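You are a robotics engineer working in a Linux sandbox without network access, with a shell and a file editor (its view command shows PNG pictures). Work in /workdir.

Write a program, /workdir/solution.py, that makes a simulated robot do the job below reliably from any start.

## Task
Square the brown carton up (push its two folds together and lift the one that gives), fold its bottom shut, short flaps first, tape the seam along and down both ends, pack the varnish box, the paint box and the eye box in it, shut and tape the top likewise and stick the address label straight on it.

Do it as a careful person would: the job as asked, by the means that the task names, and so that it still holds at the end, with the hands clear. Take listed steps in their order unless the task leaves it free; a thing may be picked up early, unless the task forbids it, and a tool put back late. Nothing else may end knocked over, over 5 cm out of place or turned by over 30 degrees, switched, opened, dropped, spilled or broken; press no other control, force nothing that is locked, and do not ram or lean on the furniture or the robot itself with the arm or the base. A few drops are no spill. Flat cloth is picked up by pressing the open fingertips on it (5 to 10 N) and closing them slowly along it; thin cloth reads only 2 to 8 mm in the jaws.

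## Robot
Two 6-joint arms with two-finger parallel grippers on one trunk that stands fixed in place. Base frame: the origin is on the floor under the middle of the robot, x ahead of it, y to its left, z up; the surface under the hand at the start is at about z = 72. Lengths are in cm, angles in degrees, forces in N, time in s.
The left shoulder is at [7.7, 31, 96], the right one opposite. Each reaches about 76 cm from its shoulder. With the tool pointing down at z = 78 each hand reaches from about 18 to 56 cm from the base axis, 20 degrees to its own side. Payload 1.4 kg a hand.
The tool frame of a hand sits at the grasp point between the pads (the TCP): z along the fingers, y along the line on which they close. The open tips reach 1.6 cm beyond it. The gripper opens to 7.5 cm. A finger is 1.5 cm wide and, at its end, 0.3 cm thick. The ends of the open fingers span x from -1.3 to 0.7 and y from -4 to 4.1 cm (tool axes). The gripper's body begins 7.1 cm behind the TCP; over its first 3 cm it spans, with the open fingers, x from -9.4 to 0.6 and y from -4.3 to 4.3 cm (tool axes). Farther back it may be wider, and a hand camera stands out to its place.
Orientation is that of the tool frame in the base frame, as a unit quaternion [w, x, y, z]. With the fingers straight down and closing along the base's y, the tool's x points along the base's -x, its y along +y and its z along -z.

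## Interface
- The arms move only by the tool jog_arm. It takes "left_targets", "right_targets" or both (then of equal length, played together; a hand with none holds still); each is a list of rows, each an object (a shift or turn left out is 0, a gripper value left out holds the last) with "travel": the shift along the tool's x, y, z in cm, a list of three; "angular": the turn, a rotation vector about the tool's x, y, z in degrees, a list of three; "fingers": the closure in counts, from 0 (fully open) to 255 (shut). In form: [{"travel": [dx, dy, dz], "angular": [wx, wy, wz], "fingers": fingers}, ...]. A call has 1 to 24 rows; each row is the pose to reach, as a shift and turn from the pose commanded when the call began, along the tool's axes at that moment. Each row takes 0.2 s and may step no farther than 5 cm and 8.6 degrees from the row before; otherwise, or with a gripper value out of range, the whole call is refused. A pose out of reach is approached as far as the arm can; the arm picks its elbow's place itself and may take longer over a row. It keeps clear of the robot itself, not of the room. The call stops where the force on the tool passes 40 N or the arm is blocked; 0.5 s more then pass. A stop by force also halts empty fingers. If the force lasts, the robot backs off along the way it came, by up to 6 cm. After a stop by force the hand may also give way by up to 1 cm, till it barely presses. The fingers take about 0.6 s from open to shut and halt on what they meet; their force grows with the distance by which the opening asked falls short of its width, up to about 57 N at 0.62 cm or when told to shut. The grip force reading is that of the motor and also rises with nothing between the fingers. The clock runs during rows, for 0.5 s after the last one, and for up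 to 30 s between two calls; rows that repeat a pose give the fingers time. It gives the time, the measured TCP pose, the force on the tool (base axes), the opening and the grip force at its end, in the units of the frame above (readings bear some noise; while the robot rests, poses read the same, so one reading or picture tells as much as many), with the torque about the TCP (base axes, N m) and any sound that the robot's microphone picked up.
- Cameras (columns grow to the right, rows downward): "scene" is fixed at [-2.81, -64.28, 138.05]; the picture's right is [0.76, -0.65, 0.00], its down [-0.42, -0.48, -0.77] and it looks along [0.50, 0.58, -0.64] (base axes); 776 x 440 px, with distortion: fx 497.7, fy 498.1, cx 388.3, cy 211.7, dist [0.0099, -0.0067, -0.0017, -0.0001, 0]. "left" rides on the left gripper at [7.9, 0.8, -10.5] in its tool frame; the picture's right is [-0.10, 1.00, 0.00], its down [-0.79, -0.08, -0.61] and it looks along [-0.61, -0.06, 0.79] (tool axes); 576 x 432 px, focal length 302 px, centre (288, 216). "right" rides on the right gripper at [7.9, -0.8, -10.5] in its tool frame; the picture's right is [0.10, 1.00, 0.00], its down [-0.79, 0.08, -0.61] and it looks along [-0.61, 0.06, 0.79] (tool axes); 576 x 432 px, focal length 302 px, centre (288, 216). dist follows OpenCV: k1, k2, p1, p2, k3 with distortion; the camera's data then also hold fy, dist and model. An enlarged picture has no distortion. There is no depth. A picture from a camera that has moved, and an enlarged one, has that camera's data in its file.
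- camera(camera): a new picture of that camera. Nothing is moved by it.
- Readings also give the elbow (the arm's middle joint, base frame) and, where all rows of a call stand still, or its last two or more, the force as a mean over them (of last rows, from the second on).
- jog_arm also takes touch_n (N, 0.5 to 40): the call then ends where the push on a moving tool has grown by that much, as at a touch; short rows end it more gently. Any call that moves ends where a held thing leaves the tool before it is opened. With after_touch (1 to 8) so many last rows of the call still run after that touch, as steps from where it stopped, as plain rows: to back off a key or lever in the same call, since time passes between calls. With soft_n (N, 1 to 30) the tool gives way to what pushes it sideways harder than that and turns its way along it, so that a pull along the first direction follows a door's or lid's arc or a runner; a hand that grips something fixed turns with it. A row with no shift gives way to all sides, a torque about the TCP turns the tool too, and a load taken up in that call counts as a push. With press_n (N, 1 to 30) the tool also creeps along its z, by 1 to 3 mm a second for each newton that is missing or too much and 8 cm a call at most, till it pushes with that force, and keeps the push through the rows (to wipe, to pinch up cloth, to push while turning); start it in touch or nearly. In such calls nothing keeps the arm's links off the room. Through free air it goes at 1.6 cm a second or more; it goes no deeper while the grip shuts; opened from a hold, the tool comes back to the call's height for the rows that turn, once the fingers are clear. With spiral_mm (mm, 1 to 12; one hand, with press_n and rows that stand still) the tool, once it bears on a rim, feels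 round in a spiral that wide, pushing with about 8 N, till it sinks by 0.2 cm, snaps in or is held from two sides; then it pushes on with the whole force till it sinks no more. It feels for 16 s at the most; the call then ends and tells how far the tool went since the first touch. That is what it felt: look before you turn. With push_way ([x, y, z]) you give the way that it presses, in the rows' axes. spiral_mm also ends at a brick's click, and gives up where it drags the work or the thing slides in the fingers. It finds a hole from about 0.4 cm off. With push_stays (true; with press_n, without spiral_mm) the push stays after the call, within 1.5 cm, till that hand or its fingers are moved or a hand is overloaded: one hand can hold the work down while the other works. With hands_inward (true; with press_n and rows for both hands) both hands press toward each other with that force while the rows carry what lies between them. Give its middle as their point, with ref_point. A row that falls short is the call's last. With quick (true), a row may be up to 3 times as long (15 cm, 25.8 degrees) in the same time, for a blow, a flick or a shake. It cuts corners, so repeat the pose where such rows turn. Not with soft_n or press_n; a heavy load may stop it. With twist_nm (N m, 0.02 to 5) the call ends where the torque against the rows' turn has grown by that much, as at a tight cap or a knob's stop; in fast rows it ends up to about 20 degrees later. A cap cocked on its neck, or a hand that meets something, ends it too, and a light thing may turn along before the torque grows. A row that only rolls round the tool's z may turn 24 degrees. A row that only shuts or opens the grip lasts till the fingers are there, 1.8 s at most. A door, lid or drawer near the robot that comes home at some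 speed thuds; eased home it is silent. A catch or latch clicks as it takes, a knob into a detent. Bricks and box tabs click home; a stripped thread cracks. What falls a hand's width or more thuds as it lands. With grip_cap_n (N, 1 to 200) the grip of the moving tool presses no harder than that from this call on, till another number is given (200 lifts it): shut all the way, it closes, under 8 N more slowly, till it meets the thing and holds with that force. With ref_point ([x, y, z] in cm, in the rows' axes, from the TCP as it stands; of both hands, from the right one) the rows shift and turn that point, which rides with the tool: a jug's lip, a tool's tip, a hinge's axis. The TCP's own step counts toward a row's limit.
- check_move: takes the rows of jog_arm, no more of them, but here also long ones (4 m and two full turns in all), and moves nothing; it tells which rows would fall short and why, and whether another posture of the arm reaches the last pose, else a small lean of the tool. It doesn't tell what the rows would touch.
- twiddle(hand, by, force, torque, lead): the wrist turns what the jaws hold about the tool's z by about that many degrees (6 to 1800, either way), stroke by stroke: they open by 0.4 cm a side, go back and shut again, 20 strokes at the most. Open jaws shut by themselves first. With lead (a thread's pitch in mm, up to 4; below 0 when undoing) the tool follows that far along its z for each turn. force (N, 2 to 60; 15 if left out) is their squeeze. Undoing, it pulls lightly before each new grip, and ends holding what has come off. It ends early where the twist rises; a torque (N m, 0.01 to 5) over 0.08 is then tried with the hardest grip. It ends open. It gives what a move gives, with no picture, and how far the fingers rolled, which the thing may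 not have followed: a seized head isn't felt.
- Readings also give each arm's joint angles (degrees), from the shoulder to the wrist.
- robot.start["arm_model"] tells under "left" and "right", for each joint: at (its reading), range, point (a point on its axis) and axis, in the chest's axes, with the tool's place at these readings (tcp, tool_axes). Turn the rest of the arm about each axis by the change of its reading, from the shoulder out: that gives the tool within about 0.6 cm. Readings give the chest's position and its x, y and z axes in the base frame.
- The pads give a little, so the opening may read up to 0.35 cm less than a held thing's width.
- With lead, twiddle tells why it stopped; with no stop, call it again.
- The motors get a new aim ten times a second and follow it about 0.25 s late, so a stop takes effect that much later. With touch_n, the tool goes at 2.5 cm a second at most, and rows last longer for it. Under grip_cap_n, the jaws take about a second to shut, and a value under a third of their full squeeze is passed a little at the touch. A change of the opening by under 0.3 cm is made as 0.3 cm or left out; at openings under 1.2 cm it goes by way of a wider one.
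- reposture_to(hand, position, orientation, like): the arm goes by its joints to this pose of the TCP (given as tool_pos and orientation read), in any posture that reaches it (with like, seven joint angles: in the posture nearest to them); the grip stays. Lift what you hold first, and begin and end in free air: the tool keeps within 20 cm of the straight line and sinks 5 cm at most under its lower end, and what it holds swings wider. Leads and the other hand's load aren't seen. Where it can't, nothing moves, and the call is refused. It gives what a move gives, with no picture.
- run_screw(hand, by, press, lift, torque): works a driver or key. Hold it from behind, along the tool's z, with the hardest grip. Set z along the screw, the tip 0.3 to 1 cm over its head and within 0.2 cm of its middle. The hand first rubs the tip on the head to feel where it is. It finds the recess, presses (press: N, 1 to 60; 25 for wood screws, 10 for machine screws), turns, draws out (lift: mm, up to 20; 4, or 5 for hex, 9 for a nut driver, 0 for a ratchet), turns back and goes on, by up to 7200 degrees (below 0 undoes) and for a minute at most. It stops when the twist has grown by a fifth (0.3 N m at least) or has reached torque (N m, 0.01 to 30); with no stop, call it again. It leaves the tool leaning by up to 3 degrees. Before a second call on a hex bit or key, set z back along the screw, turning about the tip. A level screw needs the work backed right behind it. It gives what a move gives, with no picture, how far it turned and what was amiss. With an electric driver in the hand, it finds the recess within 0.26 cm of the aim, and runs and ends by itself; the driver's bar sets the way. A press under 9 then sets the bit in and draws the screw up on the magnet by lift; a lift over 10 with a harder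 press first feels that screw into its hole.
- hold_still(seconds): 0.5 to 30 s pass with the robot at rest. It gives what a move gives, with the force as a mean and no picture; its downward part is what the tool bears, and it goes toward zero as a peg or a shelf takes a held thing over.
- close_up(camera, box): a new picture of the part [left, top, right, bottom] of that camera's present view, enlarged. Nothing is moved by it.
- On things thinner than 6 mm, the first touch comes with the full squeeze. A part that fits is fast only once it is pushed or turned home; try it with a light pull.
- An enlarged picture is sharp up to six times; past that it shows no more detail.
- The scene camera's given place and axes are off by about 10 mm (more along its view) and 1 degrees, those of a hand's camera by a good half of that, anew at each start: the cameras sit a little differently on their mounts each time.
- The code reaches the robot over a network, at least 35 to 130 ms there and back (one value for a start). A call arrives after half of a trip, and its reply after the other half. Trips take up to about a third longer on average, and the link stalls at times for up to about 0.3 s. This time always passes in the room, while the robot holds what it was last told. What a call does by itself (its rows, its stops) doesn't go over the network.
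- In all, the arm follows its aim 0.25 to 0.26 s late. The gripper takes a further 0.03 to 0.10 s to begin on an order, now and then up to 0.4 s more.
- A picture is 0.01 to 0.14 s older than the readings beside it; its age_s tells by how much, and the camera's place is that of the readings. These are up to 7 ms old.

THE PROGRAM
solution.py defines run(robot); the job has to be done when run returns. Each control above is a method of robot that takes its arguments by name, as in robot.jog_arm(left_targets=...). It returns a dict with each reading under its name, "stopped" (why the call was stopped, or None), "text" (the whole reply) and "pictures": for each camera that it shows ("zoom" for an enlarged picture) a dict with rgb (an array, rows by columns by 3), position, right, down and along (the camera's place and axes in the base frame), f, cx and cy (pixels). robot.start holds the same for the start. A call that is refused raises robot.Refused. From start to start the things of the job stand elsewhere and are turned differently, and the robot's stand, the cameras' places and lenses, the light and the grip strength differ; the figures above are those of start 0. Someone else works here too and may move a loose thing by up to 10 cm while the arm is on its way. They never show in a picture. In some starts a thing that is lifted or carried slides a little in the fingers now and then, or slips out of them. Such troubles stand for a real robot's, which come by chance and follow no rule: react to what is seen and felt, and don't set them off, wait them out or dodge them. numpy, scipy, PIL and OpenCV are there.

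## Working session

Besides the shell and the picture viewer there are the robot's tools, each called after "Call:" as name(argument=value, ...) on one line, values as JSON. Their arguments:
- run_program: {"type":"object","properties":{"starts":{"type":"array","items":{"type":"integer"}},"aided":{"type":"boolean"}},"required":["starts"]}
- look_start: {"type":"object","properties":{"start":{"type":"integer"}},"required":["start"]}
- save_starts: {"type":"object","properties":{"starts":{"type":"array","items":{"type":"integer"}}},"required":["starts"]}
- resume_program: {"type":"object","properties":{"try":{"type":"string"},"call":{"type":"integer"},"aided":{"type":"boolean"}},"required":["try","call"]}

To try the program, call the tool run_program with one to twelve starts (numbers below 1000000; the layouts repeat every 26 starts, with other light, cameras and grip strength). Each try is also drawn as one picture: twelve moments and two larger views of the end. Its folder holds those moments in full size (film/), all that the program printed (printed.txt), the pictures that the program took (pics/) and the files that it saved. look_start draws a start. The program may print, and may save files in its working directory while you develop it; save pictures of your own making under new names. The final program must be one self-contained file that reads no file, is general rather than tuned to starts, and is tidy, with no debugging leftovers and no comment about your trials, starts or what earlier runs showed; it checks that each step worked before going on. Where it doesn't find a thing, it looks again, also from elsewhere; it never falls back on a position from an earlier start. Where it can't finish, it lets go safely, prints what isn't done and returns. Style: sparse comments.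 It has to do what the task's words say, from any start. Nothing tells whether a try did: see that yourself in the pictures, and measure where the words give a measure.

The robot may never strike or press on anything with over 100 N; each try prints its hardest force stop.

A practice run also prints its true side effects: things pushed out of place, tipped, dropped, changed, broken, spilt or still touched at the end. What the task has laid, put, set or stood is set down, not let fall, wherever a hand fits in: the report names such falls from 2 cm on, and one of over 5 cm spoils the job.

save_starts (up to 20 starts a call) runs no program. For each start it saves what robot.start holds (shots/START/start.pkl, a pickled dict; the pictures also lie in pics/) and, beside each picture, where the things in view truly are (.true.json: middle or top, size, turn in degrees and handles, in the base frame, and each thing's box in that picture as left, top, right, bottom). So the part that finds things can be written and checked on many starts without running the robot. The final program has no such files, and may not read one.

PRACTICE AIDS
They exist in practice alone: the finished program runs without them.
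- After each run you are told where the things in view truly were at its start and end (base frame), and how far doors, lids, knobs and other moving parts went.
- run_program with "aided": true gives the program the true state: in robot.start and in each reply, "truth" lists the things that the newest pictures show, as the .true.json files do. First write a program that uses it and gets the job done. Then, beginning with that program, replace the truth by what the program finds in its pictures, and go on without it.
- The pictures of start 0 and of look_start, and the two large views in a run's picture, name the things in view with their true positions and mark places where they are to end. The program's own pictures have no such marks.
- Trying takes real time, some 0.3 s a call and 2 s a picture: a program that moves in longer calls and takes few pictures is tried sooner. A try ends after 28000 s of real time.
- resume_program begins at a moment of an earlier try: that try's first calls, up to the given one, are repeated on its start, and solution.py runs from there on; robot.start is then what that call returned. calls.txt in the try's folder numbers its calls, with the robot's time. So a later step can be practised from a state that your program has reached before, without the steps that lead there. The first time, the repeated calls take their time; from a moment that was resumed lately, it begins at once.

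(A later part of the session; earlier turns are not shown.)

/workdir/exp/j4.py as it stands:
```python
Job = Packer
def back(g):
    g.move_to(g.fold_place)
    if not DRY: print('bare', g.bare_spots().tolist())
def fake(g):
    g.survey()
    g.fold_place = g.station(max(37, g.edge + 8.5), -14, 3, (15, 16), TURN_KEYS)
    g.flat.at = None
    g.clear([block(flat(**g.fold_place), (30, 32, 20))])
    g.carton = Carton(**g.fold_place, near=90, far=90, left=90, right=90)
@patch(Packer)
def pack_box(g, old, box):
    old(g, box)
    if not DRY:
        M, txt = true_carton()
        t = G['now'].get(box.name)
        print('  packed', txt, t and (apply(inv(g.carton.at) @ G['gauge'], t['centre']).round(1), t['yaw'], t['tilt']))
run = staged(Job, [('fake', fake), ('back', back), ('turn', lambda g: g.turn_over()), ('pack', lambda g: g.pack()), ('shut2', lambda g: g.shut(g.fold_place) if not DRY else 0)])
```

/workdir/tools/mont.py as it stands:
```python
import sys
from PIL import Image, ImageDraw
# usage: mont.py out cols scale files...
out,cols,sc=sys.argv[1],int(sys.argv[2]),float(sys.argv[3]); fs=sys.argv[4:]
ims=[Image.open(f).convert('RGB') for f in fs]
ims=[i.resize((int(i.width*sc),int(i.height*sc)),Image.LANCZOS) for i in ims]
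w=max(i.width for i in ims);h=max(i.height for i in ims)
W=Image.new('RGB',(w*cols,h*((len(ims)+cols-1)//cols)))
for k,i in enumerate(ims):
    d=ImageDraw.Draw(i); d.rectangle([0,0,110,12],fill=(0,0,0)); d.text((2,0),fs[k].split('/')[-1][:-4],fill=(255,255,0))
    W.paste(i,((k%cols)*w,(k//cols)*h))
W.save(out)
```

```bash
cd /workdir && cat src/h_fold.py
```

```text
# ---------------------------------------------------- squaring and folding

# Each hand meets its fold with the corner of one fingertip, at the height that makes the right fold give.
FOLD_GAPS = dict(left=0.2, right=1.25)
FOLD_POINTS = {h: vec(0, -SIDE[h] * (FOLD_GAPS[h] / 2 + 0.3), 1.6) for h in HANDS}
FOLD_LEANS = {h: rot(X, lean) @ rot(Y, -3) @ DOWN for h, lean in dict(left=-26, right=29).items()}
FLANK = np.array([(0.6, 0.7, -3.4), (0.6, -0.7, -3.4), (-4.6, 0.7, -3.4), (-4.6, -0.7, -3.4)]) - END
HEEL, POINT = vec(-9.4, 0, -6.9), vec(-1.25, 0, 1.6)
PALM = (HEEL + POINT) / 2


def at_fold(hand, y, z):
    return tip_at(vec(-1, y, z), FOLD_LEANS[hand], FOLD_POINTS[hand])


def flanks(H, Rs):
    """The most and the least that the closed fingers' sides lean inward from a hinge frame's z."""
    local = FLANK @ np.swapaxes(H[:3, :3].T @ Rs, 1, 2)
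    slopes = angle(local[..., 0], local[..., 2])
    return slopes.max(1), slopes.min(1)


def on_flap(H, R, flank, a, lift=0.0):
    """The pose in which the fingers bear on a flap that is folded by a."""
    f = np.maximum(flank, a)
    back = np.interp(a, (0, 90, 110), (2.0, 2.3, 2.7))
    return tip_at(apply(H, FLAP * vec(sin(a), 0, cos(a)) - back * vec(sin(f), 0, cos(f)) + (0.4 + lift) * vec(-cos(f), 0, sin(f))), R, END)


OPENING_KEYS = dict(left=np.array([at_fold('left', *p) for p in ((20, 0.4), (17, 0.4), (20, 7))] + [*shifted(TURN_KEYS['left'][:2], 6 * Y)]),
                    right=np.array([at_fold('right', *p) for p in ((-20.5, 7), (-20.5, 1), (-3, 15.5), (8, 11))] + [*shifted(TURN_KEYS['right'][:2], 6 * Y)]))


class Folder(Mover):
    def opening_place(self):
        """The nearest place where the flat carton can be opened by both hands."""
        now, fixed = self.flat.at, self.clutter(self.flat, *self.boxes)
        dx, dy, turn = grid(np.arange(-12, 7, 1.5), np.arange(-14, 21, 2), np.arange(-32, 33, 4))
        frames = shifted(now @ spin(Z, turn), vec(dx, dy, 0))
        effort = norm(vec(dx, dy, turn / 3))
        cost = effort / 5 + 4 * (effort > 0) + 4 * np.maximum(1.5 - self.flat.gaps(frames, fixed), 0) ** 2 + np.maximum(self.edge + 8 - frames[:, 0, 3], 0) ** 2
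        return frames[best_path({h: frames[:, None] @ OPENING_KEYS[h] for h in HANDS}, cost, 1, fixed, margin=1.5)[0]]

    def look_at_flat(self):
        views = self.views_of(self.flat.at[:3, 3])
        if not self.flat.track(views) and not self.flat.find(views, self.ruled_out(self.flat)):
            self.search(self.flat)

    def open_flat(self, force):
        """Push the two folds together, lift the right one and take it over until the creases have yielded. True if it gave."""
        K, arms = self.flat.at, self.arms
        across = K[:3, 1]
        at = lambda left, right: dict(left=K @ at_fold('left', *left), right=K @ at_fold('right', *right))
        here = lambda: [apply(inv(K), arms[h].tip)[1:] for h in HANDS]
        squeeze = lambda f, down: dict(left=-f * across - (3 + f / 4) * Z, right=f * across - down * Z)
        for h in HANDS:
            arms[h].point = FOLD_POINTS[h]
        self.bring(at((20, 7), (-20.5, 7)), FOLD_GAPS)
        self.line(at((20, 2), (-20.5, 3)))
        self.line(at((20, -0.5), (-20.5, 0.1)), step=1, rest=1)
        left, right = here()
        self.line(at((16.5, left[1] - 0.6), (-16.5, right[1] - 0.5)), step=1, rest=1)
        left, right = here()
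        self.line(at(left, right), squeeze(12, 2), rest=1)
        self.line(at(left, right + (0, 3)), squeeze(14, 0), step=0.7, rest=1)
        for f in range(16, force + 1, 2):
            self.line(at(left, right + (0, 3)), squeeze(f, 0), rest=1)
        left, crease = here()[0], vec(here()[1][0] + 15 * cos(17), right[1] - 0.5)
        radius = lambda a: 15 * vec(-cos(a), sin(a))
        for a, f in ((24, 14), (35, 10), (50, 8), (65, 6), (80, 5)):
            self.line(at(left, crease + radius(a)), squeeze(f, f * a / 70), step=1.5)
            if norm(here()[1] - crease - radius(a)) > 2.2:
                self.line({h: arm.at for h, arm in arms.items()})
                self.line({h: shifted(arm.aim, 4 * SIDE[h] * across + 3 * Z) for h, arm in arms.items()})
                return False
        crease = here()[1] - radius(87)
        push = lambda a: dict(right=K[:3, 1:3] @ (0.2 * radius(a + 90) - 0.7 * radius(a)) if a < 115 else -9 * Z)
        self.line({'right': at(left, crease + radius(87))['right']}, push(87))
        self.line({'left': at(left + (2.5, 6), crease)['left']})
        x, y, _ = apply(K, vec(0, left[0] - 12.3, 0))
        self.carton, self.flat.at = Carton(x, y, heading(K[:3, 0]), lying=True), None
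        self.park('left')
        for a in (100, 112, 124, 137):
            self.line({'right': at(left, crease + radius(a))['right']}, push(a), step=1.2)
        for a, out in ((115, 1.02), (98, 1.3)):
            self.line({'right': at(left, crease + out * radius(a))['right']}, step=1.5)
        self.carton = replace(self.carton, skew=-9)
        return True

    def square_up(self):
        self.fold_place = self.station(max(37, self.edge + 8.5), -14, 3, (15, 16), TURN_KEYS)
        for force in (20, 24, 28):
            for _ in range(5):
                self.look_at_flat()
                goal = self.opening_place()
                zone = [block(blend(self.flat.at, goal, t) @ pose(vec(0, 3 * t, 0)), (26, 37 + 7 * t, 20)) for t in (0.3, 0.65, 1)]
                zone += [block(flat(**self.fold_place), (30, 32, 20)), *swept('left', [*goal @ OPENING_KEYS['left'], *flat(**self.fold_place) @ TURN_KEYS['left']])]
                if self.clear(zone):
                    continue
                if max(apart(goal, self.flat.at)) < 0.5:
                    break
                self.slide(self.flat, goal, {h: vec((0, -4), 11 * SIDE[h], 1) for h in HANDS[::-1]})
            if self.open_flat(force):
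                self.look()
                return
        raise Halt('the folds do not give')

    def stand_square(self):
        """Turn the carton bottom up, and leave it square enough for its flaps to fold."""
        place = self.fold_place
        self.carry(Carton(**place), 0.7)
        for _ in range(4):
            carton = self.look()
            if abs(carton.skew) < 3.5 and apart(carton.at, flat(**place))[0] < 4:
                return
            self.carry(Carton(**place), 1.5 if carton.skew < 3 else 0)

    def plan_fold(self, hand, name, end, avoid=(), slope=52, at_first=()):
        """The hand's track for folding a flap, and the lean of its flank. Some blocks are in the way only at first."""
        Rs = leanings(np.arange(0, 65, 8))
        i, aside = grid(np.arange(len(Rs)), (3, 5, 7) if at_first else (0,))
        H = self.carton.hinge(name) @ pose(aside[:, None] * Y)
        flank, back = (slopes[i] for slopes in flanks(H[0], Rs))
        paths = np.stack([on_flap(H, Rs[i], flank, a, lift) for a, lift in ((0, 3), (0, 0), (end / 1.8, 0), (end / 1.3, 0), (end, 0), (end / 2, 3.5))], 1)
        cost = ((flank - slope) / 10) ** 2 + (np.maximum(-55 - back, 0) / 5) ** 2 + (aside / 5) ** 2
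        if at_first:
            near = np.flatnonzero((cost < 8) & (inverse(hand, paths)[1].min(1) > 0))
            cost += OUT_OF_REACH
            cost[near] += 2 * np.maximum(1 - clearance(hand, inverse(hand, paths[near, 1:3])[0], 0, at_first).min(1), 0) ** 2 - OUT_OF_REACH
        k = self.choose(hand, paths, cost, 0, [*self.clutter(), *avoid, *self.carton.flap_blocks(name)], self.carton.blocks(()), 1.5)
        return lambda a, lift=0.0: on_flap(H[k], Rs[i[k]], flank[k], a, lift), flank[k]

    def plan_backing(self, hand, name, avoid):
        """Poses before and at the top of a wall, where a fingertip keeps the carton from sliding."""
        H, Rs = self.carton.hinge(name), leanings(np.arange(0, 73, 8))
        paths = np.stack([tip_at(apply(H, vec(-d, 0, -1.0 if getattr(self.carton, name) < 20 else -1.8)), Rs, END) for d in (3.5, 0.4)], 1)
        cost = (np.maximum(flanks(H, Rs)[0] + 12, 0) / 5) ** 2
        return paths[self.choose(hand, paths, cost, 0, self.clutter() + avoid, self.carton.blocks(), 1.5)]

    def push_flap(self, hand, name, track, flank, end, slack=1.0):
        """Take a flap round with as much force as it needs. Gives the angle reached."""
        arm, holder, Q = self.arms[hand], self.arms[OTHER[hand]], self.carton.hinge(name)[:3, :3]
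        angles = np.arange(0, 125)
        tips = apply(np.array([track(a) for a in angles]), END)
        now, force, most, bearing = norm(tips - arm.tip).argmin(), 4.5, 9, holder.force * Z
        for _ in range(20):
            goal = min(now + 15, end)
            lean = np.clip(goal - 5, flank, 92)
            push = force * Q @ vec(cos(lean), 0, -sin(lean))
            back = bearing - Q[:, 0] * max(push @ Q[:, 0] - slack, 0)
            self.line({hand: track(goal), holder.hand: holder.aim}, {hand: push, holder.hand: back}, step=1, rest=1)
            now = norm(tips - arm.tip).argmin()
            if now > end - 6 or (force >= most and goal - now >= 6):
                break
            force = np.clip(force + 0.12 * (goal - now - 3), 3.5, most)
        return now

    def let_up(self, tracks, reached):
        for a, lift in ((0.9, 0.5), (0.7, 1), (0.45, 3.5)):
            self.line({h: track(a * reached, lift) for h, track in tracks.items()}, step=1.2)

    def fold(self, hand, name, end):
        """Fold a flap while the other hand backs the opposite wall."""
        holder = OTHER[hand]
        track, flank = self.plan_fold(hand, name, end)
        backing = self.plan_backing(holder, OTHER[name], swept(hand, [track(a) for a in (0, 45, end)]))
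        start = max(getattr(self.carton, name) - 10, 0)
        self.left.point = self.right.point = END
        self.bring({hand: track(start, 3), holder: backing[0]}, dict(left=0, right=0))
        self.line({hand: track(start), holder: backing[1]}, step=1)
        reached = self.push_flap(hand, name, track, flank, end)
        self.let_up({hand: track, holder: lambda *_: backing[1]}, reached)
        self.line({holder: backing[0]})
        self.carton = replace(self.carton, **{name: 0.53 * reached})

    def palm(self):
        """The right hand's poses away from, above and on both short flaps, which its fingertip and its heel hold down."""
        lean, way = grid(np.arange(-10, 11, 5), (-10, -5, 0))
        along = unit(POINT - HEEL)
        Rs = rot(Z, way) @ rot(Y, lean) @ rot(Z, 180) @ np.stack([-Y, -along, np.cross(Y, along)])
        paths = np.stack([self.carton.rim @ tip_at(vec(x, y, z), Rs, PALM) for x, y, z in ((1.8, -5, 11), (2.2, 0, 4.5), (3.6, 0, 0))], 1)
        return paths[self.choose('right', paths, (lean / 4) ** 2 + (way / 4) ** 2, 0, self.clutter())]

    def trap_short_flaps(self):
        """Hold the short flaps down, bring the near flap over their edges, and fold it on once the right hand has left."""
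        away, above, down = self.palm()
        self.carton = replace(start := self.carton, left=95, right=95)
        track, flank = self.plan_fold('left', 'near', 90, swept('right', [away]), 60, swept('right', [above, down]))
        self.carton, self.left.point, self.right.point = start, END, PALM
        self.bring(dict(left=track(0, 3), right=away), dict(left=0, right=0))
        self.line({'right': above}, step=1.5)
        self.line({'right': down}, {'right': -10 * Z}, step=0.7, rest=2)
        self.line({'left': track(0)}, step=1)
        reached = self.push_flap('left', 'near', track, flank, 56, 1.5)
        self.line({'left': track(reached), 'right': down}, {'left': -3 * Z, 'right': -7 * Z})
        self.line({'right': above}, step=1.2)
        self.line({'right': away})
        if reached > 34:
            reached = self.push_flap('left', 'near', track, 80, 90, 99)
        self.let_up({'left': track}, reached)
        self.carton = replace(start, left=85, right=85, near=0.53 * reached)

    def shut(self, place):
        """Fold the short flaps, then the long ones over them, so far that they stay."""
        for _ in range(12):
            c = self.look(*HINGES)
            if norm(vec(*apart(c.at, flat(**place))) / (4, 10)) > 1:
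                self.carry(replace(c, **place))
            elif min(c.left, c.right) < 47:
                name = 'right' if c.right < 47 else 'left'
                self.fold(name, name, 110)
            elif c.near < 32 or min(c.left, c.right) < 78:
                self.trap_short_flaps()
            elif c.far < 32:
                self.fold('right', 'far', 90)
            else:
                return
        raise Halt('the flaps do not stay folded')
```

```bash
cd /workdir && cat src/i_tape.py dev.py tools/b.py tools/dry.py tools/o.sh tools/r.sh
```

```text
# ------------------------------------------------------------------ taping

ROLLER = vec(14.1, -5, 2.9)
LEG = 6.0  # how far down an end wall the roller goes


def upright(y, z, slope):
    """The gun in the frame of the carton's rim: its roller's middle at (y, z), its handle rising ahead at the slope."""
    return tip_at(vec(0, y, z), axes(-X, vec(0, -cos(slope), -sin(slope))), ROLLER)


def handle_grips(tilt, way, along):
    return side_grips(tilt, way, vec(along, -1.7, 2.5))


STROKE = np.array([upright(*p) for p in ((-14.5, 1, 95), (-14.5, -LEG, 95), (-2, 1.3, 90), (4, 1.3, 70), (9, 1.3, 50), (12.5, 1, 44), (12, -LEG, 44), (13, -LEG, 64), (16, 0, 64))])
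USUAL_GRIP = handle_grips(25, 1, -7)


class Taper(Folder):
    def stroke_grips(self):
        tilt, along = grid(np.arange(15, 31, 2.5), np.arange(-9, -5.9))
        return handle_grips(tilt, 1, along), ((tilt - 24) / 8) ** 2 + ((along + 6.5) / 2) ** 2

    def move_gun(self, goals, goal_cost):
        tilt, way, along = grid(np.arange(-30, 31, 10), (-1, 1), (-9, -7))
        usable = (way > 0) | (tilt < 5)
        self.shift('right', self.gun, handle_grips(tilt, way, along)[usable], ((tilt / 30) ** 2 + (along / 7) ** 2)[usable], goals, goal_cost)

    def ready_gun(self):
        """Lay the gun where it can be taken with the grip for taping, if it does not lie so."""
        strained = lambda frames: self.awkward('right', self.gun, frames, handle_grips(vec(20, 25), 1, -7))
        for _ in range(3):
            if strained(self.gun.at[None])[0] < 5:
                return
            goals = flat(*grid(np.arange(self.edge + 12, 56, 2), np.arange(-62, -45, 2), np.arange(0, 91, 6)))
            d, a = apart(goals, self.gun.at)
            self.move_gun(goals, (d / 10) ** 2 + (a / 40) ** 2 + 4 * strained(goals))

    def sense_grip(self):
        """See along the seam how the gun has turned and slid in the fingers."""
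        arm, gun = self.right, self.gun
        self.go('left', self.gaze('left', apply(arm.at @ inv(arm.grip), (7, -2, 2.9)), self.obstacles() + self.other('left'), 25, 36, self.carton.yaw + 90), 7.5)
        arm.load = []
        frames = lambda P: arm.at @ pose(vec(P[:, 0], 0, P[:, 1]), rot(Y, P[:, 2])) @ inv(arm.grip)
        found = gun.match([self.picture(c) for c in ('left', 'scene')], frames, (0, 0, 0), (0.6, 0.6, 5), 0.4, hidden=[self.carton.outline])
        arm.take(gun, inv(gun.at) @ arm.at if found else arm.grip)
        arm.point, gun.at = apply(inv(arm.grip), ROLLER), None

    def hold_shut(self):
        """Press both long flaps down with the left fingers, near the left end."""
        c = self.carton
        lean, way, roll = grid(np.arange(20, 61, 5), np.arange(-10, 11, 10), (90, 270))
        Rs = rot(Z, way) @ rot(X, -lean) @ DOWN @ rot(Z, roll)
        between = FLAP * (sin(c.near) - sin(c.far)) / 2
        paths = np.stack([c.rim @ tip_at(vec(x, 6.5, z), Rs) for x, z in ((between, 9), (between, 4.5), (0, 0.4))], 1)
        above, on, down = paths[self.choose('left', paths, ((lean - 45) / 10) ** 2 + (way / 8) ** 2, 7.5, self.clutter(), c.blocks(()))]
        self.left.point = TIP
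        self.go('left', above, 7.5)
        self.line({'left': on}, {'left': -3 * Z}, step=0.8)
        self.line({'left': down}, {'left': -12 * Z}, step=0.8, rest=2)
        self.line({'left': down}, {'left': -7 * Z}, gaps={'left': 3.2}, rest=3, grip_cap_n=200)
        self.line({'left': down}, {'left': -15 * Z}, rest=1)
        self.carton = replace(c, near=90, far=90, left=90, right=90)

    def plan_steadying(self, avoid):
        """Poses above and on the far flap, beside the tape's lane."""
        Rs = leanings(np.arange(16, 73, 8), 20, 30)
        i, y = grid(np.arange(len(Rs)), (-5, -2, 1, 4))
        paths = np.stack([tip_at(apply(self.carton.rim, vec(5.6, y, z)), Rs[i], END) for z in (4, 0.3)], 1)
        heel = (FLANK @ np.swapaxes(Rs, 1, 2))[..., 2].min(1)
        cost = (3 * np.maximum(1 - heel, 0)) ** 2 + 2 * Rs[:, 2, 2] + 2
        return paths[self.choose('left', paths, cost[i] + (y / 6) ** 2, 0, self.clutter() + avoid, self.carton.blocks(), 1.5)]

    def stroke(self):
        """Roll the tape up the right end, along the seam and down the left end, and cut it there."""
        arm, rim = self.right, self.carton.rim
        Q, trim = rim[:3, :3], np.zeros(3)

        def roll(y, z, slope, along=0.0, up=0.0, free=(1, 1, 1), step=0.6, rest=0):
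            if not self.line({'right': shifted(rim @ upright(y, z, slope) @ arm.grip, Q @ trim)}, {'right': Q @ vec(0, along, up)}, step, 4, rest):
                raise Halt('the tape gun was stopped')
            trim[:] += 0.7 * vec(*free) * (vec(0, y, z) - apply(inv(rim), arm.tip))

        on_wall, on_top = (1, 0, 1), (1, 1, 0)
        above, down = self.plan_steadying(swept('right', rim @ STROKE[2:] @ arm.grip, arm.gap, arm.load))
        roll(-14.5, -LEG, 95, step=1.5)
        roll(-13.2, -LEG, 95, rest=1)
        roll(-12.2, -LEG, 95, 5.5, free=on_wall, rest=1)
        for z in (-LEG, -3.3, -0.8):
            roll(-12.2, z, 95, 5.5, 0.5, on_wall)
        roll(-12.2, 0, 95, 1, free=X)
        roll(-11.8, 1.8, 95, 0.5, free=on_wall)
        roll(-9.6, 1.8, 95, 0.5, -1, on_top)
        for y in (-9.2, -7, -4.5, -2):
            roll(y, 1.5, 95, 0.8, -8, on_top)
        self.line({'left': shifted(self.left.aim, Q @ vec(0, 2, 3))}, step=1.2)
        self.left.point = END
        self.travel('left', above, self.obstacles(), 0)
        self.line({'left': down}, {'left': -15 * Z}, step=1)
        for y, slope in ((0.5, 86), (3, 77), (5.2, 68), (7, 62), (8.3, 60), (9.2, 60)):
            roll(y, 1.5, slope, 0.8, -8, on_top)
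        roll(9.2, 1.5, 60, 0, -1, on_top)
        roll(10.5, 2, 44)
        roll(12.8, 1.2, 44)
        roll(12.6, -1, 44, rest=1)
        for z in (-1, -3.5, -LEG):
            roll(12.2, z, 44, -5.5, -0.5 * (z < -1), on_wall)
        roll(12.4, -LEG + 0.5, 64, -4, free=on_wall)
        roll(16, -LEG + 1, 64)
        roll(17, 3, 64, step=1.5)
        self.line({'left': above}, step=1.2)

    def lay_tape(self):
        self.ready_gun()
        grips, cost = self.stroke_grips()
        self.park('left')
        i = self.pick('right', self.gun, grips, cost, self.carton.rim @ STROKE @ grips[:, None])
        stand = shifted(self.right.aim, -6 * Z) @ inv(grips[i])
        self.travel('right', self.carton.rim @ STROKE[0] @ self.right.grip, self.obstacles(), pace=0.6)
        self.sense_grip()
        self.hold_shut()
        self.stroke()
        self.park('left')
        self.put('right', stand)

    def bare_spots(self):
        """The spots along the seam and down both ends that show no tape."""
        rim = self.carton.rim
        lane = np.concatenate([vec(0, -10.9, np.arange(-4, -0.9)), vec(0, np.arange(-9.5, 10), 0.2), vec(0, 10.9, np.arange(-1, -4.1, -1))])
        normals = np.where(lane[:, 2:] > 0, Z, np.sign(lane) * Y) @ rim[:3, :3].T
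        points = apply(rim, lane[:, None, None] + vec(np.array([(-1.6, -1, 1, 1.6), (-4.2, -3.4, 3.4, 4.2)]), 0, 0))
        contrast, seen = np.zeros((2, len(lane)))
        for h in HANDS:
            end = apply(rim, vec(0, 8 * SIDE[h], 0))
            self.park(OTHER[h])
            self.go(h, self.gaze(h, end, self.obstacles(), 45, 28, self.carton.yaw + 90 * SIDE[h]), 7.5)
            view = self.picture(h)
            tone, ok = view.sample(cv2.GaussianBlur(tones(view.rgb), (0, 0), 1), points)
            worth = ok.all((1, 2)) * np.maximum((unit(view.pose[:3, 3] - points[:, 0, 0]) * normals).sum(1) - 0.15, 0) ** 2
            on, beside = np.median(tone[..., 0] - tone[..., 1], 2).T
            contrast, seen = contrast + worth * (on - beside), seen + worth
        return lane[contrast <= 0.12 * seen]

    def move_to(self, place, zone=()):
        """Bring the carton to one of its places, and clear the way for that."""
        if norm(vec(*apart(self.carton.at, flat(**place))) / (3, 7)) > 1:
            self.clear([block(blend(self.carton.at, flat(**place), t), (20, 34, 20)) for t in (0, 0.5, 1)] + list(zone))
            self.carry(replace(self.carton, **place))
            self.look(*HINGES)

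    def tape(self):
        rim = inv(self.carton.at) @ self.carton.rim
        keys, load = rim @ STROKE @ USUAL_GRIP, carried(GUN_RODS, USUAL_GRIP)
        place = self.station(max(39, self.edge + 10), -17, 40, (9, 14), dict(right=keys), load)
        self.move_to(place, swept('right', flat(**place) @ keys, 2, load))
        self.lay_tape()


# ---- development only
import pickle, time, traceback, dataclasses
np.set_printoptions(precision=2, suppress=True, linewidth=190)
DRY = globals().get("DRY", False)
G = dict(n=0, truth={}, gauge=pose(), mem={}, clock=0)


def print(*a):
    with open('out.txt', 'a') as f:
        f.write(' '.join(str(x) for x in a) + '\n')


def patch(cls):
    def deco(f):
        old = getattr(cls, f.__name__)
        setattr(cls, f.__name__, lambda s, *a, **k: f(s, old, *a, **k))
    return deco


def state_of(g):
    arms = {h: {k: (v.name if k == 'held' and v else v) for k, v in vars(a).items()} for h, a in g.arms.items()}
    plain = {k: v for k, v in vars(g).items() if k in ('mounts', 'greys', 'edge', 'side', 'home', 'label', 'fold_place', 'tape_place', 'pack_place')}
    return dict(G={k: G[k] for k in ('n', 'gauge', 'mem', 'clock')}, errors=dict(ERRORS), arms=arms, plain=plain, things={n: t.at for n, t in g.things.items()},
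                carton=g.carton and dataclasses.asdict(g.carton))


def restore(g, st):
    g.side = 35
    G.update(st['G']); ERRORS.update(st['errors']); vars(g).update(st['plain'])
    for h, a in st['arms'].items():
        vars(g.arms[h]).update(a, held=g.things.get(a['held']))
    for n, at in st['things'].items():
        g.things[n].at = at
    g.carton = st['carton'] and Carton(**st['carton'])


def note(g, cam=None, stage=None):
    if DRY:
        return
    r = {k: v for k, v in G['last'].items() if k not in ('pictures', 'text')} if cam else {}
    pics = {c: {k: v for k, v in p.items() if k != 'rgb'} for c, p in G['last'].get('pictures', {}).items()} if cam else {}
    with open('log.pkl', 'ab') as f:
        pickle.dump(dict(state_of(g), n=G['n'], r=r, pics=pics, cam=cam, stage=stage), f)


@patch(Rig)
def call(g, old, name, **k):
    r = G['last'] = old(g, name, **k)
    G['n'] += 1
    G['clock'] = r.get('clock', G['clock'])
    if r.get('truth'):
        G['now'] = {t['name'].replace('brown carton ', ''): t for t in r['truth']}
        G['truth'].update(G['now'])
    if r.get('stopped'):
        print('STOP', G['n'], r['stopped'][:130], [f.name for f in traceback.extract_stack() if f.name not in ('<lambda>', 'call', 'follow')][-4:])
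    if name in ('camera', 'close_up'):
        note(g, k['camera'])
    return r


_best = best_path


def best_path(paths, *a, **k):
    i, score = _best(paths, *a, **k)
    if score > (6 if DRY else 12):
        print('  score %.0f' % score, list(paths), [f.name for f in traceback.extract_stack() if f.name not in ('<lambda>', 'choose', 'best_path')][-2:],
              *[int(inverse(h, p[i])[1].min()) for h, p in paths.items()], *[clearance(h, inverse(h, p[i])[0], *a[1:5]).round(1) for h, p in paths.items()],
              *['z', next(iter(paths.values()))[i][0, :3, 2], 'x', next(iter(paths.values()))[i][0, :3, 0]] * DRY)
    return i, score


@patch(Rig)
def travel(g, old, hand, *a, **k):
    try:
        old(g, hand, *a, **k)
    finally:
        if g.lack > 0.8:
            print('  lack %.1f' % g.lack, hand, [f.name for f in traceback.extract_stack() if f.name not in ('<lambda>', 'travel')][-3:])


def show(g, tag='', hands=HANDS):
    for h in hands:
        a = g.arms[h]
        print('   ', G['n'], tag, h[0], a.tip, 'err', a.tip - apply(a.aim, a.point), 'felt', a.felt().round(1), 'gap', a.gap)


def true_frames():
    T, o = G['truth'], {}
    for n, k, d in (('leaflet', 'leaflet', 90), ('label feeder', 'address label', 90), ('tape gun', 'red tape gun', 0), *[(b, b, 0) for b in BOXES]):
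        if k in T:
            o[n] = flat(*T[k]['centre'][:2], T[k]['yaw'] + d) @ pose(vec(2.6 * (n == 'label feeder'), 0, 0))
    if 'inside' in T:
        o['flat carton'] = flat(*T['inside']['top'][:2], T['inside']['yaw'] + 90) @ pose(vec(4.5, -7.5, 0))
    return o


def true_carton():
    """Text on the carton's true state, in the program's frame."""
    t = G.get('now', {})
    th = next((t[k]['now'] for k in ('right wall', 'left wall') if k in t), 180 - t['back wall']['now'] if 'back wall' in t else 90)
    d, n = vec(0, -cos(th), sin(th)) * 15, vec(0, sin(th), cos(th)) * 0.175
    mid = dict(front=vec(0, 0, 0.175), left=vec(0, 10.5, 0.35) + d / 2 + n, right=vec(0, -10.5, 0.35) + d / 2 - n, back=vec(0, 0, 0.525) + d)
    P = [(vec(-4.5, 0, 7.8), t['inside']['top'])] if 'inside' in t else []
    for w, m in mid.items():
        k = 'brown carton' if w == 'front' else w + ' wall'
        if k in t:
            P.append((m, t[k]['centre']))
        for e, s in (('bottom', -1), ('top', 1)):
            if f'{w} {e} flap' in t:
                P.append((m + X * s * (5.1 if w in ('front', 'back') else 4.7), t[f'{w} {e} flap']['pivot']))
    if len(P) < 3:
        return None, 'unseen'
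    A, B = np.array([p[0] for p in P]), np.array([p[1] for p in P], float)
    R = Rotation.align_vectors(B - B.mean(0), A - A.mean(0))[0].as_matrix()
    K = G['gauge'] @ pose(B.mean(0) - R @ A.mean(0), R)
    C = apply(K, d / 2 + 0.35 * Z)
    return pose(C, K[:3, :3]), '(%.1f %.1f z%.1f) yaw %.1f skew %.1f up %.2f ' % (*C, heading(K[:3, 1]) - 90, th - 90, K[2, 0]) + ' '.join(sorted(
        '%s%s=%.0f' % (n.split()[-2][0].upper(), n[0], v['now']) for n, v in t.items() if 'flap' in n and abs(v['now']) > 2.5))


def tell(g, tag, cam='scene'):
    """A picture for the truth's sake."""
    if not DRY and G['truth']:
        g.call('camera', camera=cam)
        print('   ', G['n'], tag, true_carton()[1])


def text(c):
    return '(%.1f %.1f) yaw %.1f skew %.1f n%.0f f%.0f l%.0f r%.0f' % (c.x, c.y, c.yaw, c.skew, c.near, c.far, c.left, c.right)


@patch(Carton)
def fitted(c, old, *a, **k):
    if DRY:
        return c, 1
    t0 = time.process_time()
    new, like = old(c, *a, **k)
    print(G['n'], 'SEEN', text(new), 'like %.2f %.0fs' % (like, time.process_time() - t0), '| TRUE', true_carton()[1] if G['truth'] else '')
    return new, like


@patch(Thing)
def match(t, old, *a, **k):
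    if DRY:
        return True
    ok = old(t, *a, **k)
    true = true_frames().get(t.name)
    if not G['mem'].get('surveyed'):
        G['mem'].setdefault('q', []).append('%s%s%.2f' % (t.name[:2], '+-'[not ok], t.quality[1]))
        return ok
    err = '' if true is None or not ok else inv(G['gauge'] @ true) @ t.at
    print(G['n'], 'seen', t.name, ok, np.round(t.quality, 2), '' if isinstance(err, str) else 'err %.1f %.1f yaw %.1f' % (*err[:2, 3], wrap(heading(err[:3, 0]), 180)))
    return ok


@patch(World)
def survey(g, old):
    old(g)
    G['mem']['surveyed'] = True
    true = true_frames()
    names = [n for n in true if n != 'leaflet']
    if names:
        A, B = np.array([true[n][:3, 3] for n in names]), np.array([g.things[n].at[:3, 3] for n in names])
        a, b = A - A.mean(0), B - B.mean(0)
        R = rot(Z, angle(np.cross(a, b)[:, 2].sum(), (a * b).sum()))
        G['gauge'] = pose(B.mean(0) - R @ A.mean(0), R)
    print(*G['mem'].get('q', []))
    print('edge', g.edge, g.side, *['%s(%.0f,%.0f,%.0f)' % (n[:4], *t.at[:2, 3], heading(t.at[:3, 0])) +
                            ('e%.1f' % apart(G['gauge'] @ true[n], t.at)[0] if n in true else '') for n, t in g.things.items()])


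for _cls, _name in [(Mover, 'carry'), (Mover, 'pick'), (Mover, 'release'), (Mover, 'slide'), (Folder, 'open_flat'), (Folder, 'fold'), (Folder, 'trap_short_flaps'), (World, 'search')]:
    def _wrap(old=getattr(_cls, _name), name=_name):
        def f(g, *a, **k):
            print(G['n'], '>', name, *[text(x) if isinstance(x, Carton) else x.name if isinstance(x, Thing) else x[:2, 3].round(1) if np.shape(x) == (4, 4) else x
                                      for x in a if np.ndim(x) == 0 or np.shape(x) == (4, 4)])
            return old(g, *a, **k)
        return f
    setattr(_cls, _name, _wrap())


@patch(Folder)
def plan_fold(g, old, *a, **k):
    track, flank = old(g, *a, **k)
    if len(a) > 5:
        print('  flank %.0f' % flank, apply(inv(g.carton.rim), apply(track(0), END)), track(0)[:3, 2], clearance('left', inverse('left', np.array([track(0), track(50)]))[0], 0, a[5]))
    return track, flank


def staged(cls, stages):
    def run(robot):
        g = G['g'] = cls(robot)
        G['truth'] = {t['name'].replace('brown carton ', ''): t for t in robot.start.get('truth') or []}
        first = 0
        if STATE:
            st = pickle.loads(bytes.fromhex(STATE))
            restore(g, st)
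            first = [n for n, _ in stages].index(st['stage'])
        try:
            for name, step in stages[first:]:
                print('==', name, 'call', G['n'], 't', G['clock'])
                note(g, stage=name)
                step(g)
            print('== end call', G['n'], 't', G['clock'])
            note(g, stage='end')
        except Exception as e:
            print('HALT' if isinstance(e, Halt) else 'CRASH', repr(e), [(f.name, f.lineno) for f in traceback.extract_tb(e.__traceback__) if f.name not in ('<lambda>', 'f')][1:])
    return run
import sys,pickle,glob
# usage: b.py exp.py [try stage [as-stage]]
st=''
if len(sys.argv)>2:
    d=glob.glob(f'/workdir/runs/{sys.argv[2]}*')[0]
    f=open(d+'/log.pkl','rb')
    while True:
        e=pickle.load(f)
        if e['stage']==sys.argv[3] or str(e['n'])==sys.argv[3]: break
    e['stage']=sys.argv[-1]
    st=pickle.dumps(e).hex();print(d.split('/')[-1],'call',e['n'])
src=''.join(open(f).read() for f in sorted(glob.glob('/workdir/src/*.py')))+f"\nSTATE='{st}'\n"+open('/workdir/dev.py').read()
for p in sys.argv[1].split(','): src+='\n'+open('/workdir/'+p).read()
open('/workdir/solution.py','w').write(src)
compile(src,'s','exec')
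"""dry.py layouts [v]: kinematic dry run of solution.py (hands go exactly to their aims) to catch Halts."""
import os;os.environ['OMP_NUM_THREADS']=os.environ['OPENBLAS_NUM_THREADS']='1'
import sys,pickle,json,glob,traceback,time,types
from multiprocessing import Pool
src=open('/workdir/solution.py').read()
def one(s):
    start=pickle.load(open(f'/workdir/shots/{s}/start.pkl','rb'));start.pop('truth',None)
    os.makedirs(f'/tmp/dry{s}',exist_ok=True);os.chdir(f'/tmp/dry{s}')
    for f in glob.glob('*'): os.remove(f)
    mod=types.ModuleType('sol');sys.modules['sol']=mod;M=vars(mod);M['DRY']=True;exec(compile(src,'/workdir/solution.py','exec'),M)
    n=[0,0,0];np=M['np']
    def call(self,name,**a):
        n[0]+=1;M['G']['n']+=1;n[1]+=len(a.get('left_targets') or a.get('right_targets') or [])
        for h,arm in self.arms.items():
            arm.angles=arm.q
            for r in a.get(h+'_targets',[]):
                if 'fingers' in r: arm.gap=max(7.5*(1-r['fingers']/255),arm.held.width if arm.held else M['G'].get('width',0))
        M['G']['width']=0
        return dict(stopped=None,text='')
    M['Rig'].call=call
    def picture(self,*a,**k): n[2]+=1
    M['World'].picture=picture
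    old=M['Mover'].still_there
    og=M['Rig'].grip
    def still(self,hand,thing): M['G']['thing']=thing;n[2]+=2;return True
    def grip(self,hand,gap,*a,**k):
        if gap==0 and 'thing' in M['G']: M['G']['width']=M['G'].pop('thing').width
        return og(self,hand,gap,*a,**k)
    M['Mover'].still_there=still;M['Rig'].grip=grip
    def survey(g):
        F,g.edge,g.side=pickle.load(open('/workdir/cache/layouts.pkl','rb'))[s]
        for k,T in F.items(): g.things[k].at=T@M['pose']((0,-7.5*(k=='flat carton'),0))
        for a in g.arms.values(): a.angles=M['REST'];a.restart()
    M['World'].survey=survey
    for k,f in M.get('DRY_PATCHES',{}).items(): setattr(M['Job'],k,f)
    t=time.time()
    M['run'](types.SimpleNamespace(start=start,Refused=Exception))
    out=open('out.txt').read().splitlines()
    if len(sys.argv)<3: out=[l for l in out if l.startswith(('  score','  lack','HALT','CRASH')) or 'slide' in l]
    return f'--- {s} calls {n[0]} rows {n[1]} pics {n[2]} cpu {time.time()-t:.0f}\n'+'\n'.join(l[:220] for l in out)
L=range(26) if sys.argv[1]=='all' else [int(x)%26 for x in sys.argv[1].split(',')]
with Pool(2,maxtasksperchild=1) as p:
    for r in p.imap(one,L): print(r.strip(),flush=True)
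#!/bin/bash
# o.sh NNN [grep -v pattern] [from-stage]: compact logs of a batch of tries
cd /workdir; for d in runs/$1*; do echo "#### ${d#runs/}"; sed -n "/^== ${3:-}/,\$p" $d/out.txt | sed 's/ like/ L/; s/skew/sk/g; s/up -*1.00 //; s/SEEN.*\( L [0-9.]*\).*| TRUE/\1/; s/ z84.6//; s/ n0 f0 l0 r0//; s/\[ */[/g; s/  */ /g' | grep -v "${2:-zzz}" | cut -c1-190; done
#!/bin/bash
# r.sh [sed-range] [cols] [scale]: show the newest try
cd /workdir; D=$(ls -d runs/* | tail -1); echo $D; cat $D/out.txt 2>/dev/null | sed "s/top //; s/\[ *-*0\.[0-9]* *-*0\.[0-9]* *-*1\. *\] roll -*0//; s/\[ */[/g; s/  */ /g" | cut -c1-200
[ -n "$1" ] && python3 tools/mont.py /tmp/m.png ${2:-3} ${3:-0.6} $(ls $D/pics/*.png | grep -v /000_ | sed -n "$1")
```

```bash
cd /workdir && python3 tools/b.py exp/j4.py 065_start28 end back && ls runs | tail -15
```

```text
065_start28 call 343
056_start40
056_start51
057_start26
058_start26
059_start26
060_start26
061_start28
061_start30
061_start35
061_start39
061_start40
062_start39
063_start39
064_start28
065_start28
```

Call:
resume_program(try="065_start28", call=343, aided=true)

```text
start 28: the program ran to its end; ended at 906 s after 82 calls; force stops 0; side effects: none; picture: runs/066_start28/film.png
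truly, at the start (base frame, cm): brown carton middle [51.1, -21.2, 72.2], turned -70.0 degrees; varnish box middle [41.7, 8.4, 74.1], turned -131.0 degrees; brown carton inside top [46.9, -22.7, 79.8], turned -70.0 degrees; paint box middle [56.0, 20.3, 73.6], turned 82.0 degrees; eye box middle [45.1, 21.2, 73.4], turned 25.0 degrees; address label middle [53.0, 3.0, 79.5], turned -104.0 degrees; brown carton left bottom flap middle [42.0, -21.3, 72.8], turned to 0.0 degrees (shut 90.0, open 0.0); brown carton front bottom flap middle [42.7, -24.2, 72.2], turned to 0.0 degrees (shut 90.0, open 0.0); brown carton left wall middle [50.1, -18.4, 72.8], turned to 2.0 degrees (shut 90.0, open 0.0); brown carton left top flap middle [58.1, -15.6, 72.8], turned to 0.0 degrees (shut 90.0, open 0.0); label feeder middle [55.6, 2.4, 75.7], turned -104.0 degrees; brown carton back bottom flap middle [47.7, -38.3, 73.1], turned to 0.0 degrees (shut 90.0, open 0.0); brown carton front top flap middle [59.4, -18.3, 72.2], turned to 0.0 degrees (shut 90.0, open 0.0); brown carton back wall middle [56.1, -35.4, 73.1], turned to 178.0 degrees (shut 90.0, open 0.0); brown carton right bottom flap middle [49.1, -41.1, 72.4], turned to -0.0 degrees (shut 90.0, open 0.0); brown carton back top flap middle [64.5, -32.4, 73.1], turned to 0.0 degrees (shut 90.0, open 0.0)
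truly, at the end (base frame, cm): brown carton middle [48.6, -19.6, 84.7], turned -97.0 degrees; varnish box middle [43.6, 3.2, 74.1], turned -130.0 degrees; paint box middle [56.0, 20.3, 73.6], turned 82.0 degrees; eye box middle [45.1, 21.2, 73.4], turned 25.0 degrees; address label middle [53.0, 3.0, 79.5], turned -104.0 degrees; red tape gun middle [51.9, -56.4, 74.9], turned 24.0 degrees; brown carton right top flap middle [36.3, -28.9, 87.7], turned to -0.0 degrees (shut 90.0, open 0.0); brown carton right wall middle [40.8, -29.5, 80.6], turned to 89.4 degrees (shut 90.0, open 0.0); brown carton right bottom flap middle [43.8, -26.0, 76.5], turned to 87.9 degrees (shut 90.0, open 0.0); brown carton front top flap middle [43.8, -19.0, 92.1], turned to 1.1 degrees (shut 90.0, open 0.0); brown carton front bottom flap middle [50.0, -19.8, 76.8], turned to 51.3 degrees (shut 90.0, open 0.0); gift tray middle [35.3, 55.0, 73.7], turned -90.0 degrees; brown carton back top flap middle [31.0, -17.6, 84.0], turned to 0.7 degrees (shut 90.0, open 0.0); brown carton back wall middle [35.7, -18.1, 76.5], turned to 90.6 degrees (shut 90.0, open 0.0); brown carton back bottom flap middle [42.1, -19.0, 72.2], turned to 57.7 degrees (shut 90.0, open 0.0); brown carton left bottom flap middle [45.6, -12.4, 76.5], turned to 87.5 degrees (shut 90.0, open 0.0)
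truly, parts that move: brown carton left bottom flap turns from 90 (shut) to 0 (open) degrees: 0 at the start, 0 to 90 on the way, 87.5 at the end; brown carton front bottom flap turns from 90 (shut) to 0 (open) degrees: 0 at the start, 0 to 90.3 on the way, 51.3 at the end; brown carton left wall turns from 90 (shut) to 0 (open) degrees: 2 at the start, 2 to 92.4 on the way, 89.4 at the end; brown carton left top flap turns from 90 (shut) to 0 (open) degrees: 0 at the start, 0 to 1.3 on the way, 1.3 at the end; brown carton back bottom flap turns from 90 (shut) to 0 (open) degrees: 0 at the start, 0 to 90.3 on the way, 57.7 at the end; brown carton front top flap turns from 90 (shut) to 0 (open) degrees: 0 at the start, 0 to 1.3 on the way, 1.1 at the end; brown carton back wall turns from 90 (shut) to 0 (open) degrees: 178 at the start, 87.6 to 178 on the way, 90.6 at the end; brown carton right bottom flap turns from 90 (shut) to 0 (open) degrees: -0 at the start, -0 to 90 on the way, 87.9 at the end
```

```bash
cd /workdir && tools/r.sh
```

```text
runs/066_start28
== back call 343 t 712.2
343 > carry (42.5 -19.0) yaw -6.0 skew -0.8 n90 f90 l90 r90
358 SEEN (42.0 -18.6) yaw -6.8 skew -1.7 n55 f52 l89 r85 like 0.87 1s | TRUE (42.1 -18.6 z84.6) yaw -6.8 skew -0.1 up -1.00 Bb=51 Bf=51 Bl=87 Br=87
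bare [[0.0, -10.9, -4.0], [0.0, -10.9, -3.0], [0.0, -10.9, -2.0], [0.0, -10.9, -1.0], [0.0, -9.5, 0.2], [0.0, -8.5, 0.2], [0.0, -3.5, 0.2], [0.0, -2.5, 0.2], [0.0, -1.5, 0.2], [0.0, -0.5, 0.2], [0.0, 
== turn call 365 t 771.0
365 > carry (42.5 -19.0) yaw -6.0 skew 0.0 n0 f0 l0 r0
379 SEEN (42.3 -18.8) yaw -7.0 skew 0.0 n-1 f-1 l1 r1 like 0.97 1s | TRUE (42.6 -18.8 z79.8) yaw -7.3 skew -0.1 up 0.00 Bb=51 Bf=51
379 > carry (42.5 -19.0) yaw -6.0 skew 0.0 n0 f0 l0 r0
396 SEEN (42.0 -19.4) yaw -6.7 skew 0.0 n-47 f34 l-39 r-31 like 0.66 1s | TRUE (42.1 -18.8 z80.6) yaw -6.8 skew -0.6 up 0.84 Bf=51 Bl=88
== pack call 396 t 847.8
396 > pick left varnish box
400 seen varnish box False [48.93 -0.59] 
400 seen varnish box False [51.49 -0.02] 
400 seen varnish box False [76.2 -0.47] 
400 seen varnish box False [53.28 -0.25] 
400 > search varnish box
404 seen varnish box False [52.95 -0.05] 
404 seen varnish box False [118.44 -0.3 ] 
407 seen varnish box False [60.2 -0. ] 
407 seen varnish box False [49.56 -0.3 ] 
407 seen varnish box False [94.83 -0.04] 
410 seen varnish box False [60.2 -0. ] 
410 seen varnish box False [49.56 -0.3 ] 
410 seen varnish box False [159.76 -0.03] 
413 seen varnish box False [60.2 -0. ] 
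413 seen varnish box False [49.56 -0.3 ] 
413 seen varnish box False [159.76 -0.03] 
416 seen varnish box False [60.2 -0. ] 
416 seen varnish box False [49.56 -0.3 ] 
416 seen varnish box False [311.56 -0.19] 
419 seen varnish box False [60.2 -0. ] 
419 seen varnish box False [326.75 -0.17] 
419 seen varnish box False [49.56 -0.3 ] 
422 seen varnish box False [60.2 -0. ] 
422 seen varnish box False [378.03 -0.11] 
422 seen varnish box False [49.56 -0.3 ] 
425 seen varnish box False [69.1 -0.01] 
425 seen varnish box False [378.03 -0.11] 
HALT Halt('the varnish box is not to be found') [('pack', 1665), ('pack_box', 1892), ('pack_box', 1644), ('hand_over', 1641), ('shift_box', 1188), ('shift', 1149), ('pick', 1112), ('still_there', 1090
```

View /workdir/runs/066_start28/film.png

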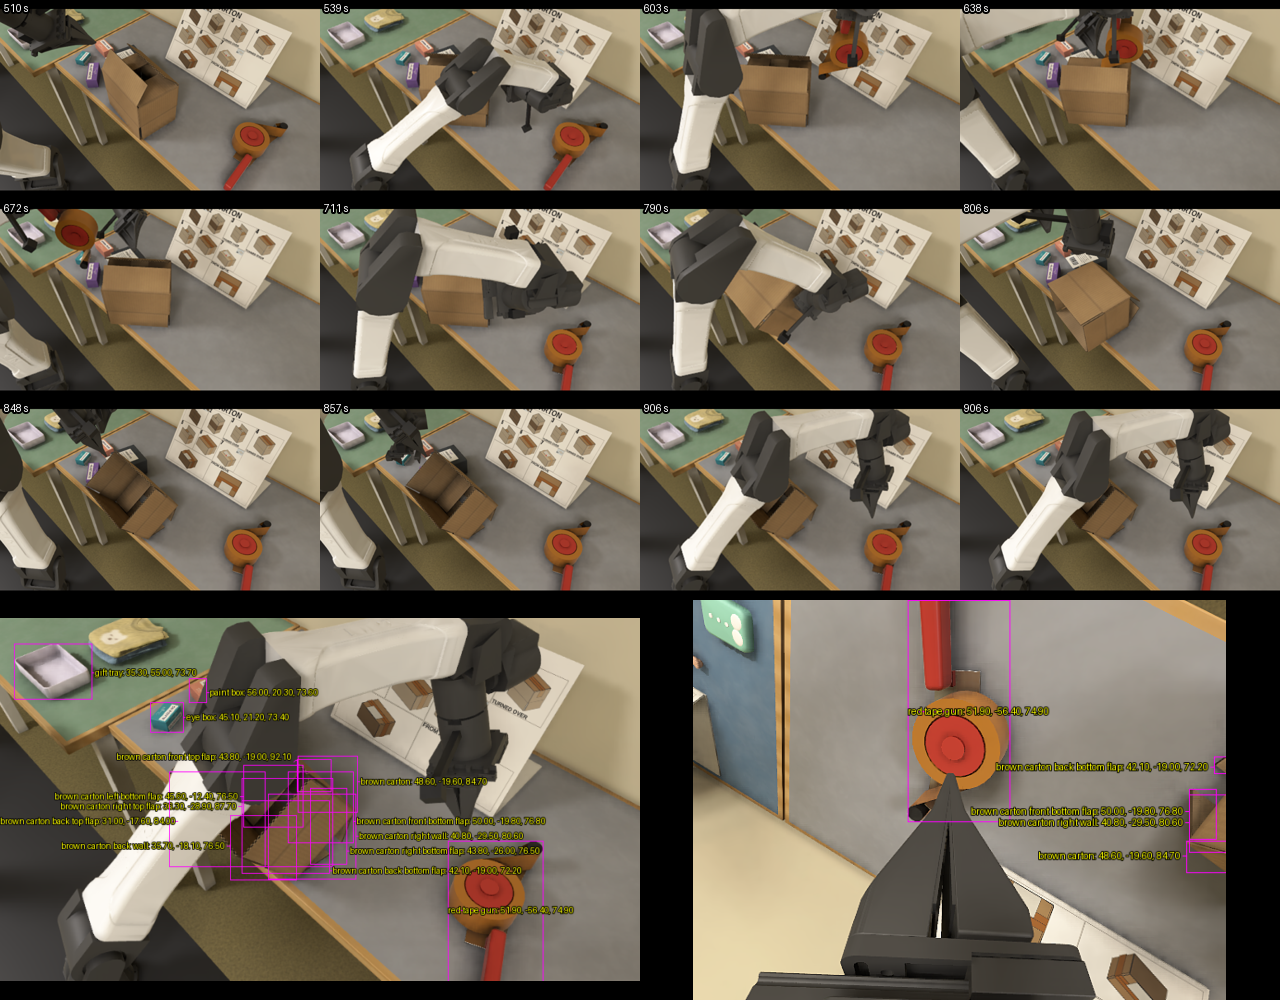

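```bash
cd /workdir && ls runs/066_start28/pics runs/066_start28/film; cat runs/066_start28/printed.txt | head; cat runs/065_start28/out.txt | tail -30
```

```text
runs/066_start28/film:
00_510s.png
01_539s.png
02_603s.png
03_638s.png
04_672s.png
05_711s.png
06_790s.png
07_806s.png
08_848s.png
09_857s.png
10_906s.png
11_906s.png

runs/066_start28/pics:
391_right.json
391_right.png
404_left.json
404_left.png
405_right.json
405_right.png
406_scene.json
406_scene.png
410_left.json
410_left.png
413_right.json
413_right.png
426_left.json
426_left.png
427_right.json
427_right.png
428_scene.json
428_scene.png
443_left.json
443_left.png
444_right.json
444_right.png
445_scene.json
445_scene.png
448_left.json
448_left.png
449_scene.json
449_scene.png
450_scene.json
450_scene.png
453_left.json
453_left.png
456_right.json
456_right.png
459_right.json
459_right.png
462_left.json
462_left.png
465_left.json
465_left.png
468_left.json
468_left.png
471_left.json
471_left.png
475_right.json
475_right.png
== tape call 251 t 510.1
251 > carry (44.0 -17.0) yaw 40.0 skew -0.6 n36 f42 l84 r87
265 SEEN (44.3 -16.8) yaw 40.5 skew -0.8 n34 f43 l84 r86 like 0.88 1s | TRUE (44.3 -16.8 z84.6) yaw 40.2 skew -0.5 up -1.00 Bb=42 Bf=34 Bl=86 Br=86
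265 > pick right tape gun
268 seen tape gun True [144.78   0.68] err 1.1 -0.1 yaw 0.4
273 > release right [ 52. -56.]
278 > pick right tape gun
282 seen tape gun True [78.01  0.51] err 0.3 -0.3 yaw 0.5
291 seen tape gun True [186.06   0.64] err 0.6 -2.4 yaw 10.6
  grip change [0.04 0.   0.65] [ 0.   -0.88 -0.  ] roller err (gun axes) [-0.17 -0.26  0.63]
332 > release right [ 51.9 -56.3]
== ends call 336 t 692.8
left [0.56 0.54 0.55 0.56 0.57 0.55 0.56 0.57 0.59 0.6  0.61 0.62 0.62 0.64 0.65 0.66 0.67 0.68 0.69 0.7  0.72 0.73 0.74 0.75 0.84 0.83 0.83 0.84] [0.   0.   0.   0.   0.12 0.13 0.14 0.14 0.15 0.16 0.17 0.18 0.19 0.2  0.21 0.22 0.23 0.25 0.26 0.28 0.29 0.31 0.33 0.34 0.2  0.19 0.18 0.17]
right [ 0.1   0.11  0.08  0.12  0.79  0.78  0.77  0.77  0.79  0.77  0.77  0.76  0.78  0.74  0.74  0.75  0.73  0.7   0.69  0.67  0.68  0.68  0.67  0.68  0.63  0.54  0.02 -0.02] [0.01 0.01 0.01 0.01 0.5  0.48 0.47 0.45 0.43 0.42 0.4  0.38 0.36 0.35 0.33 0.32 0.3  0.29 0.27 0.26 0.24 0.23 0.22 0.21 0.   0.   0.   0.  ]
bare [[0.0, -10.9, -4.0], [0.0, -10.9, -3.0], [0.0, -10.9, -2.0]]
== end call 343 t 712.2
```

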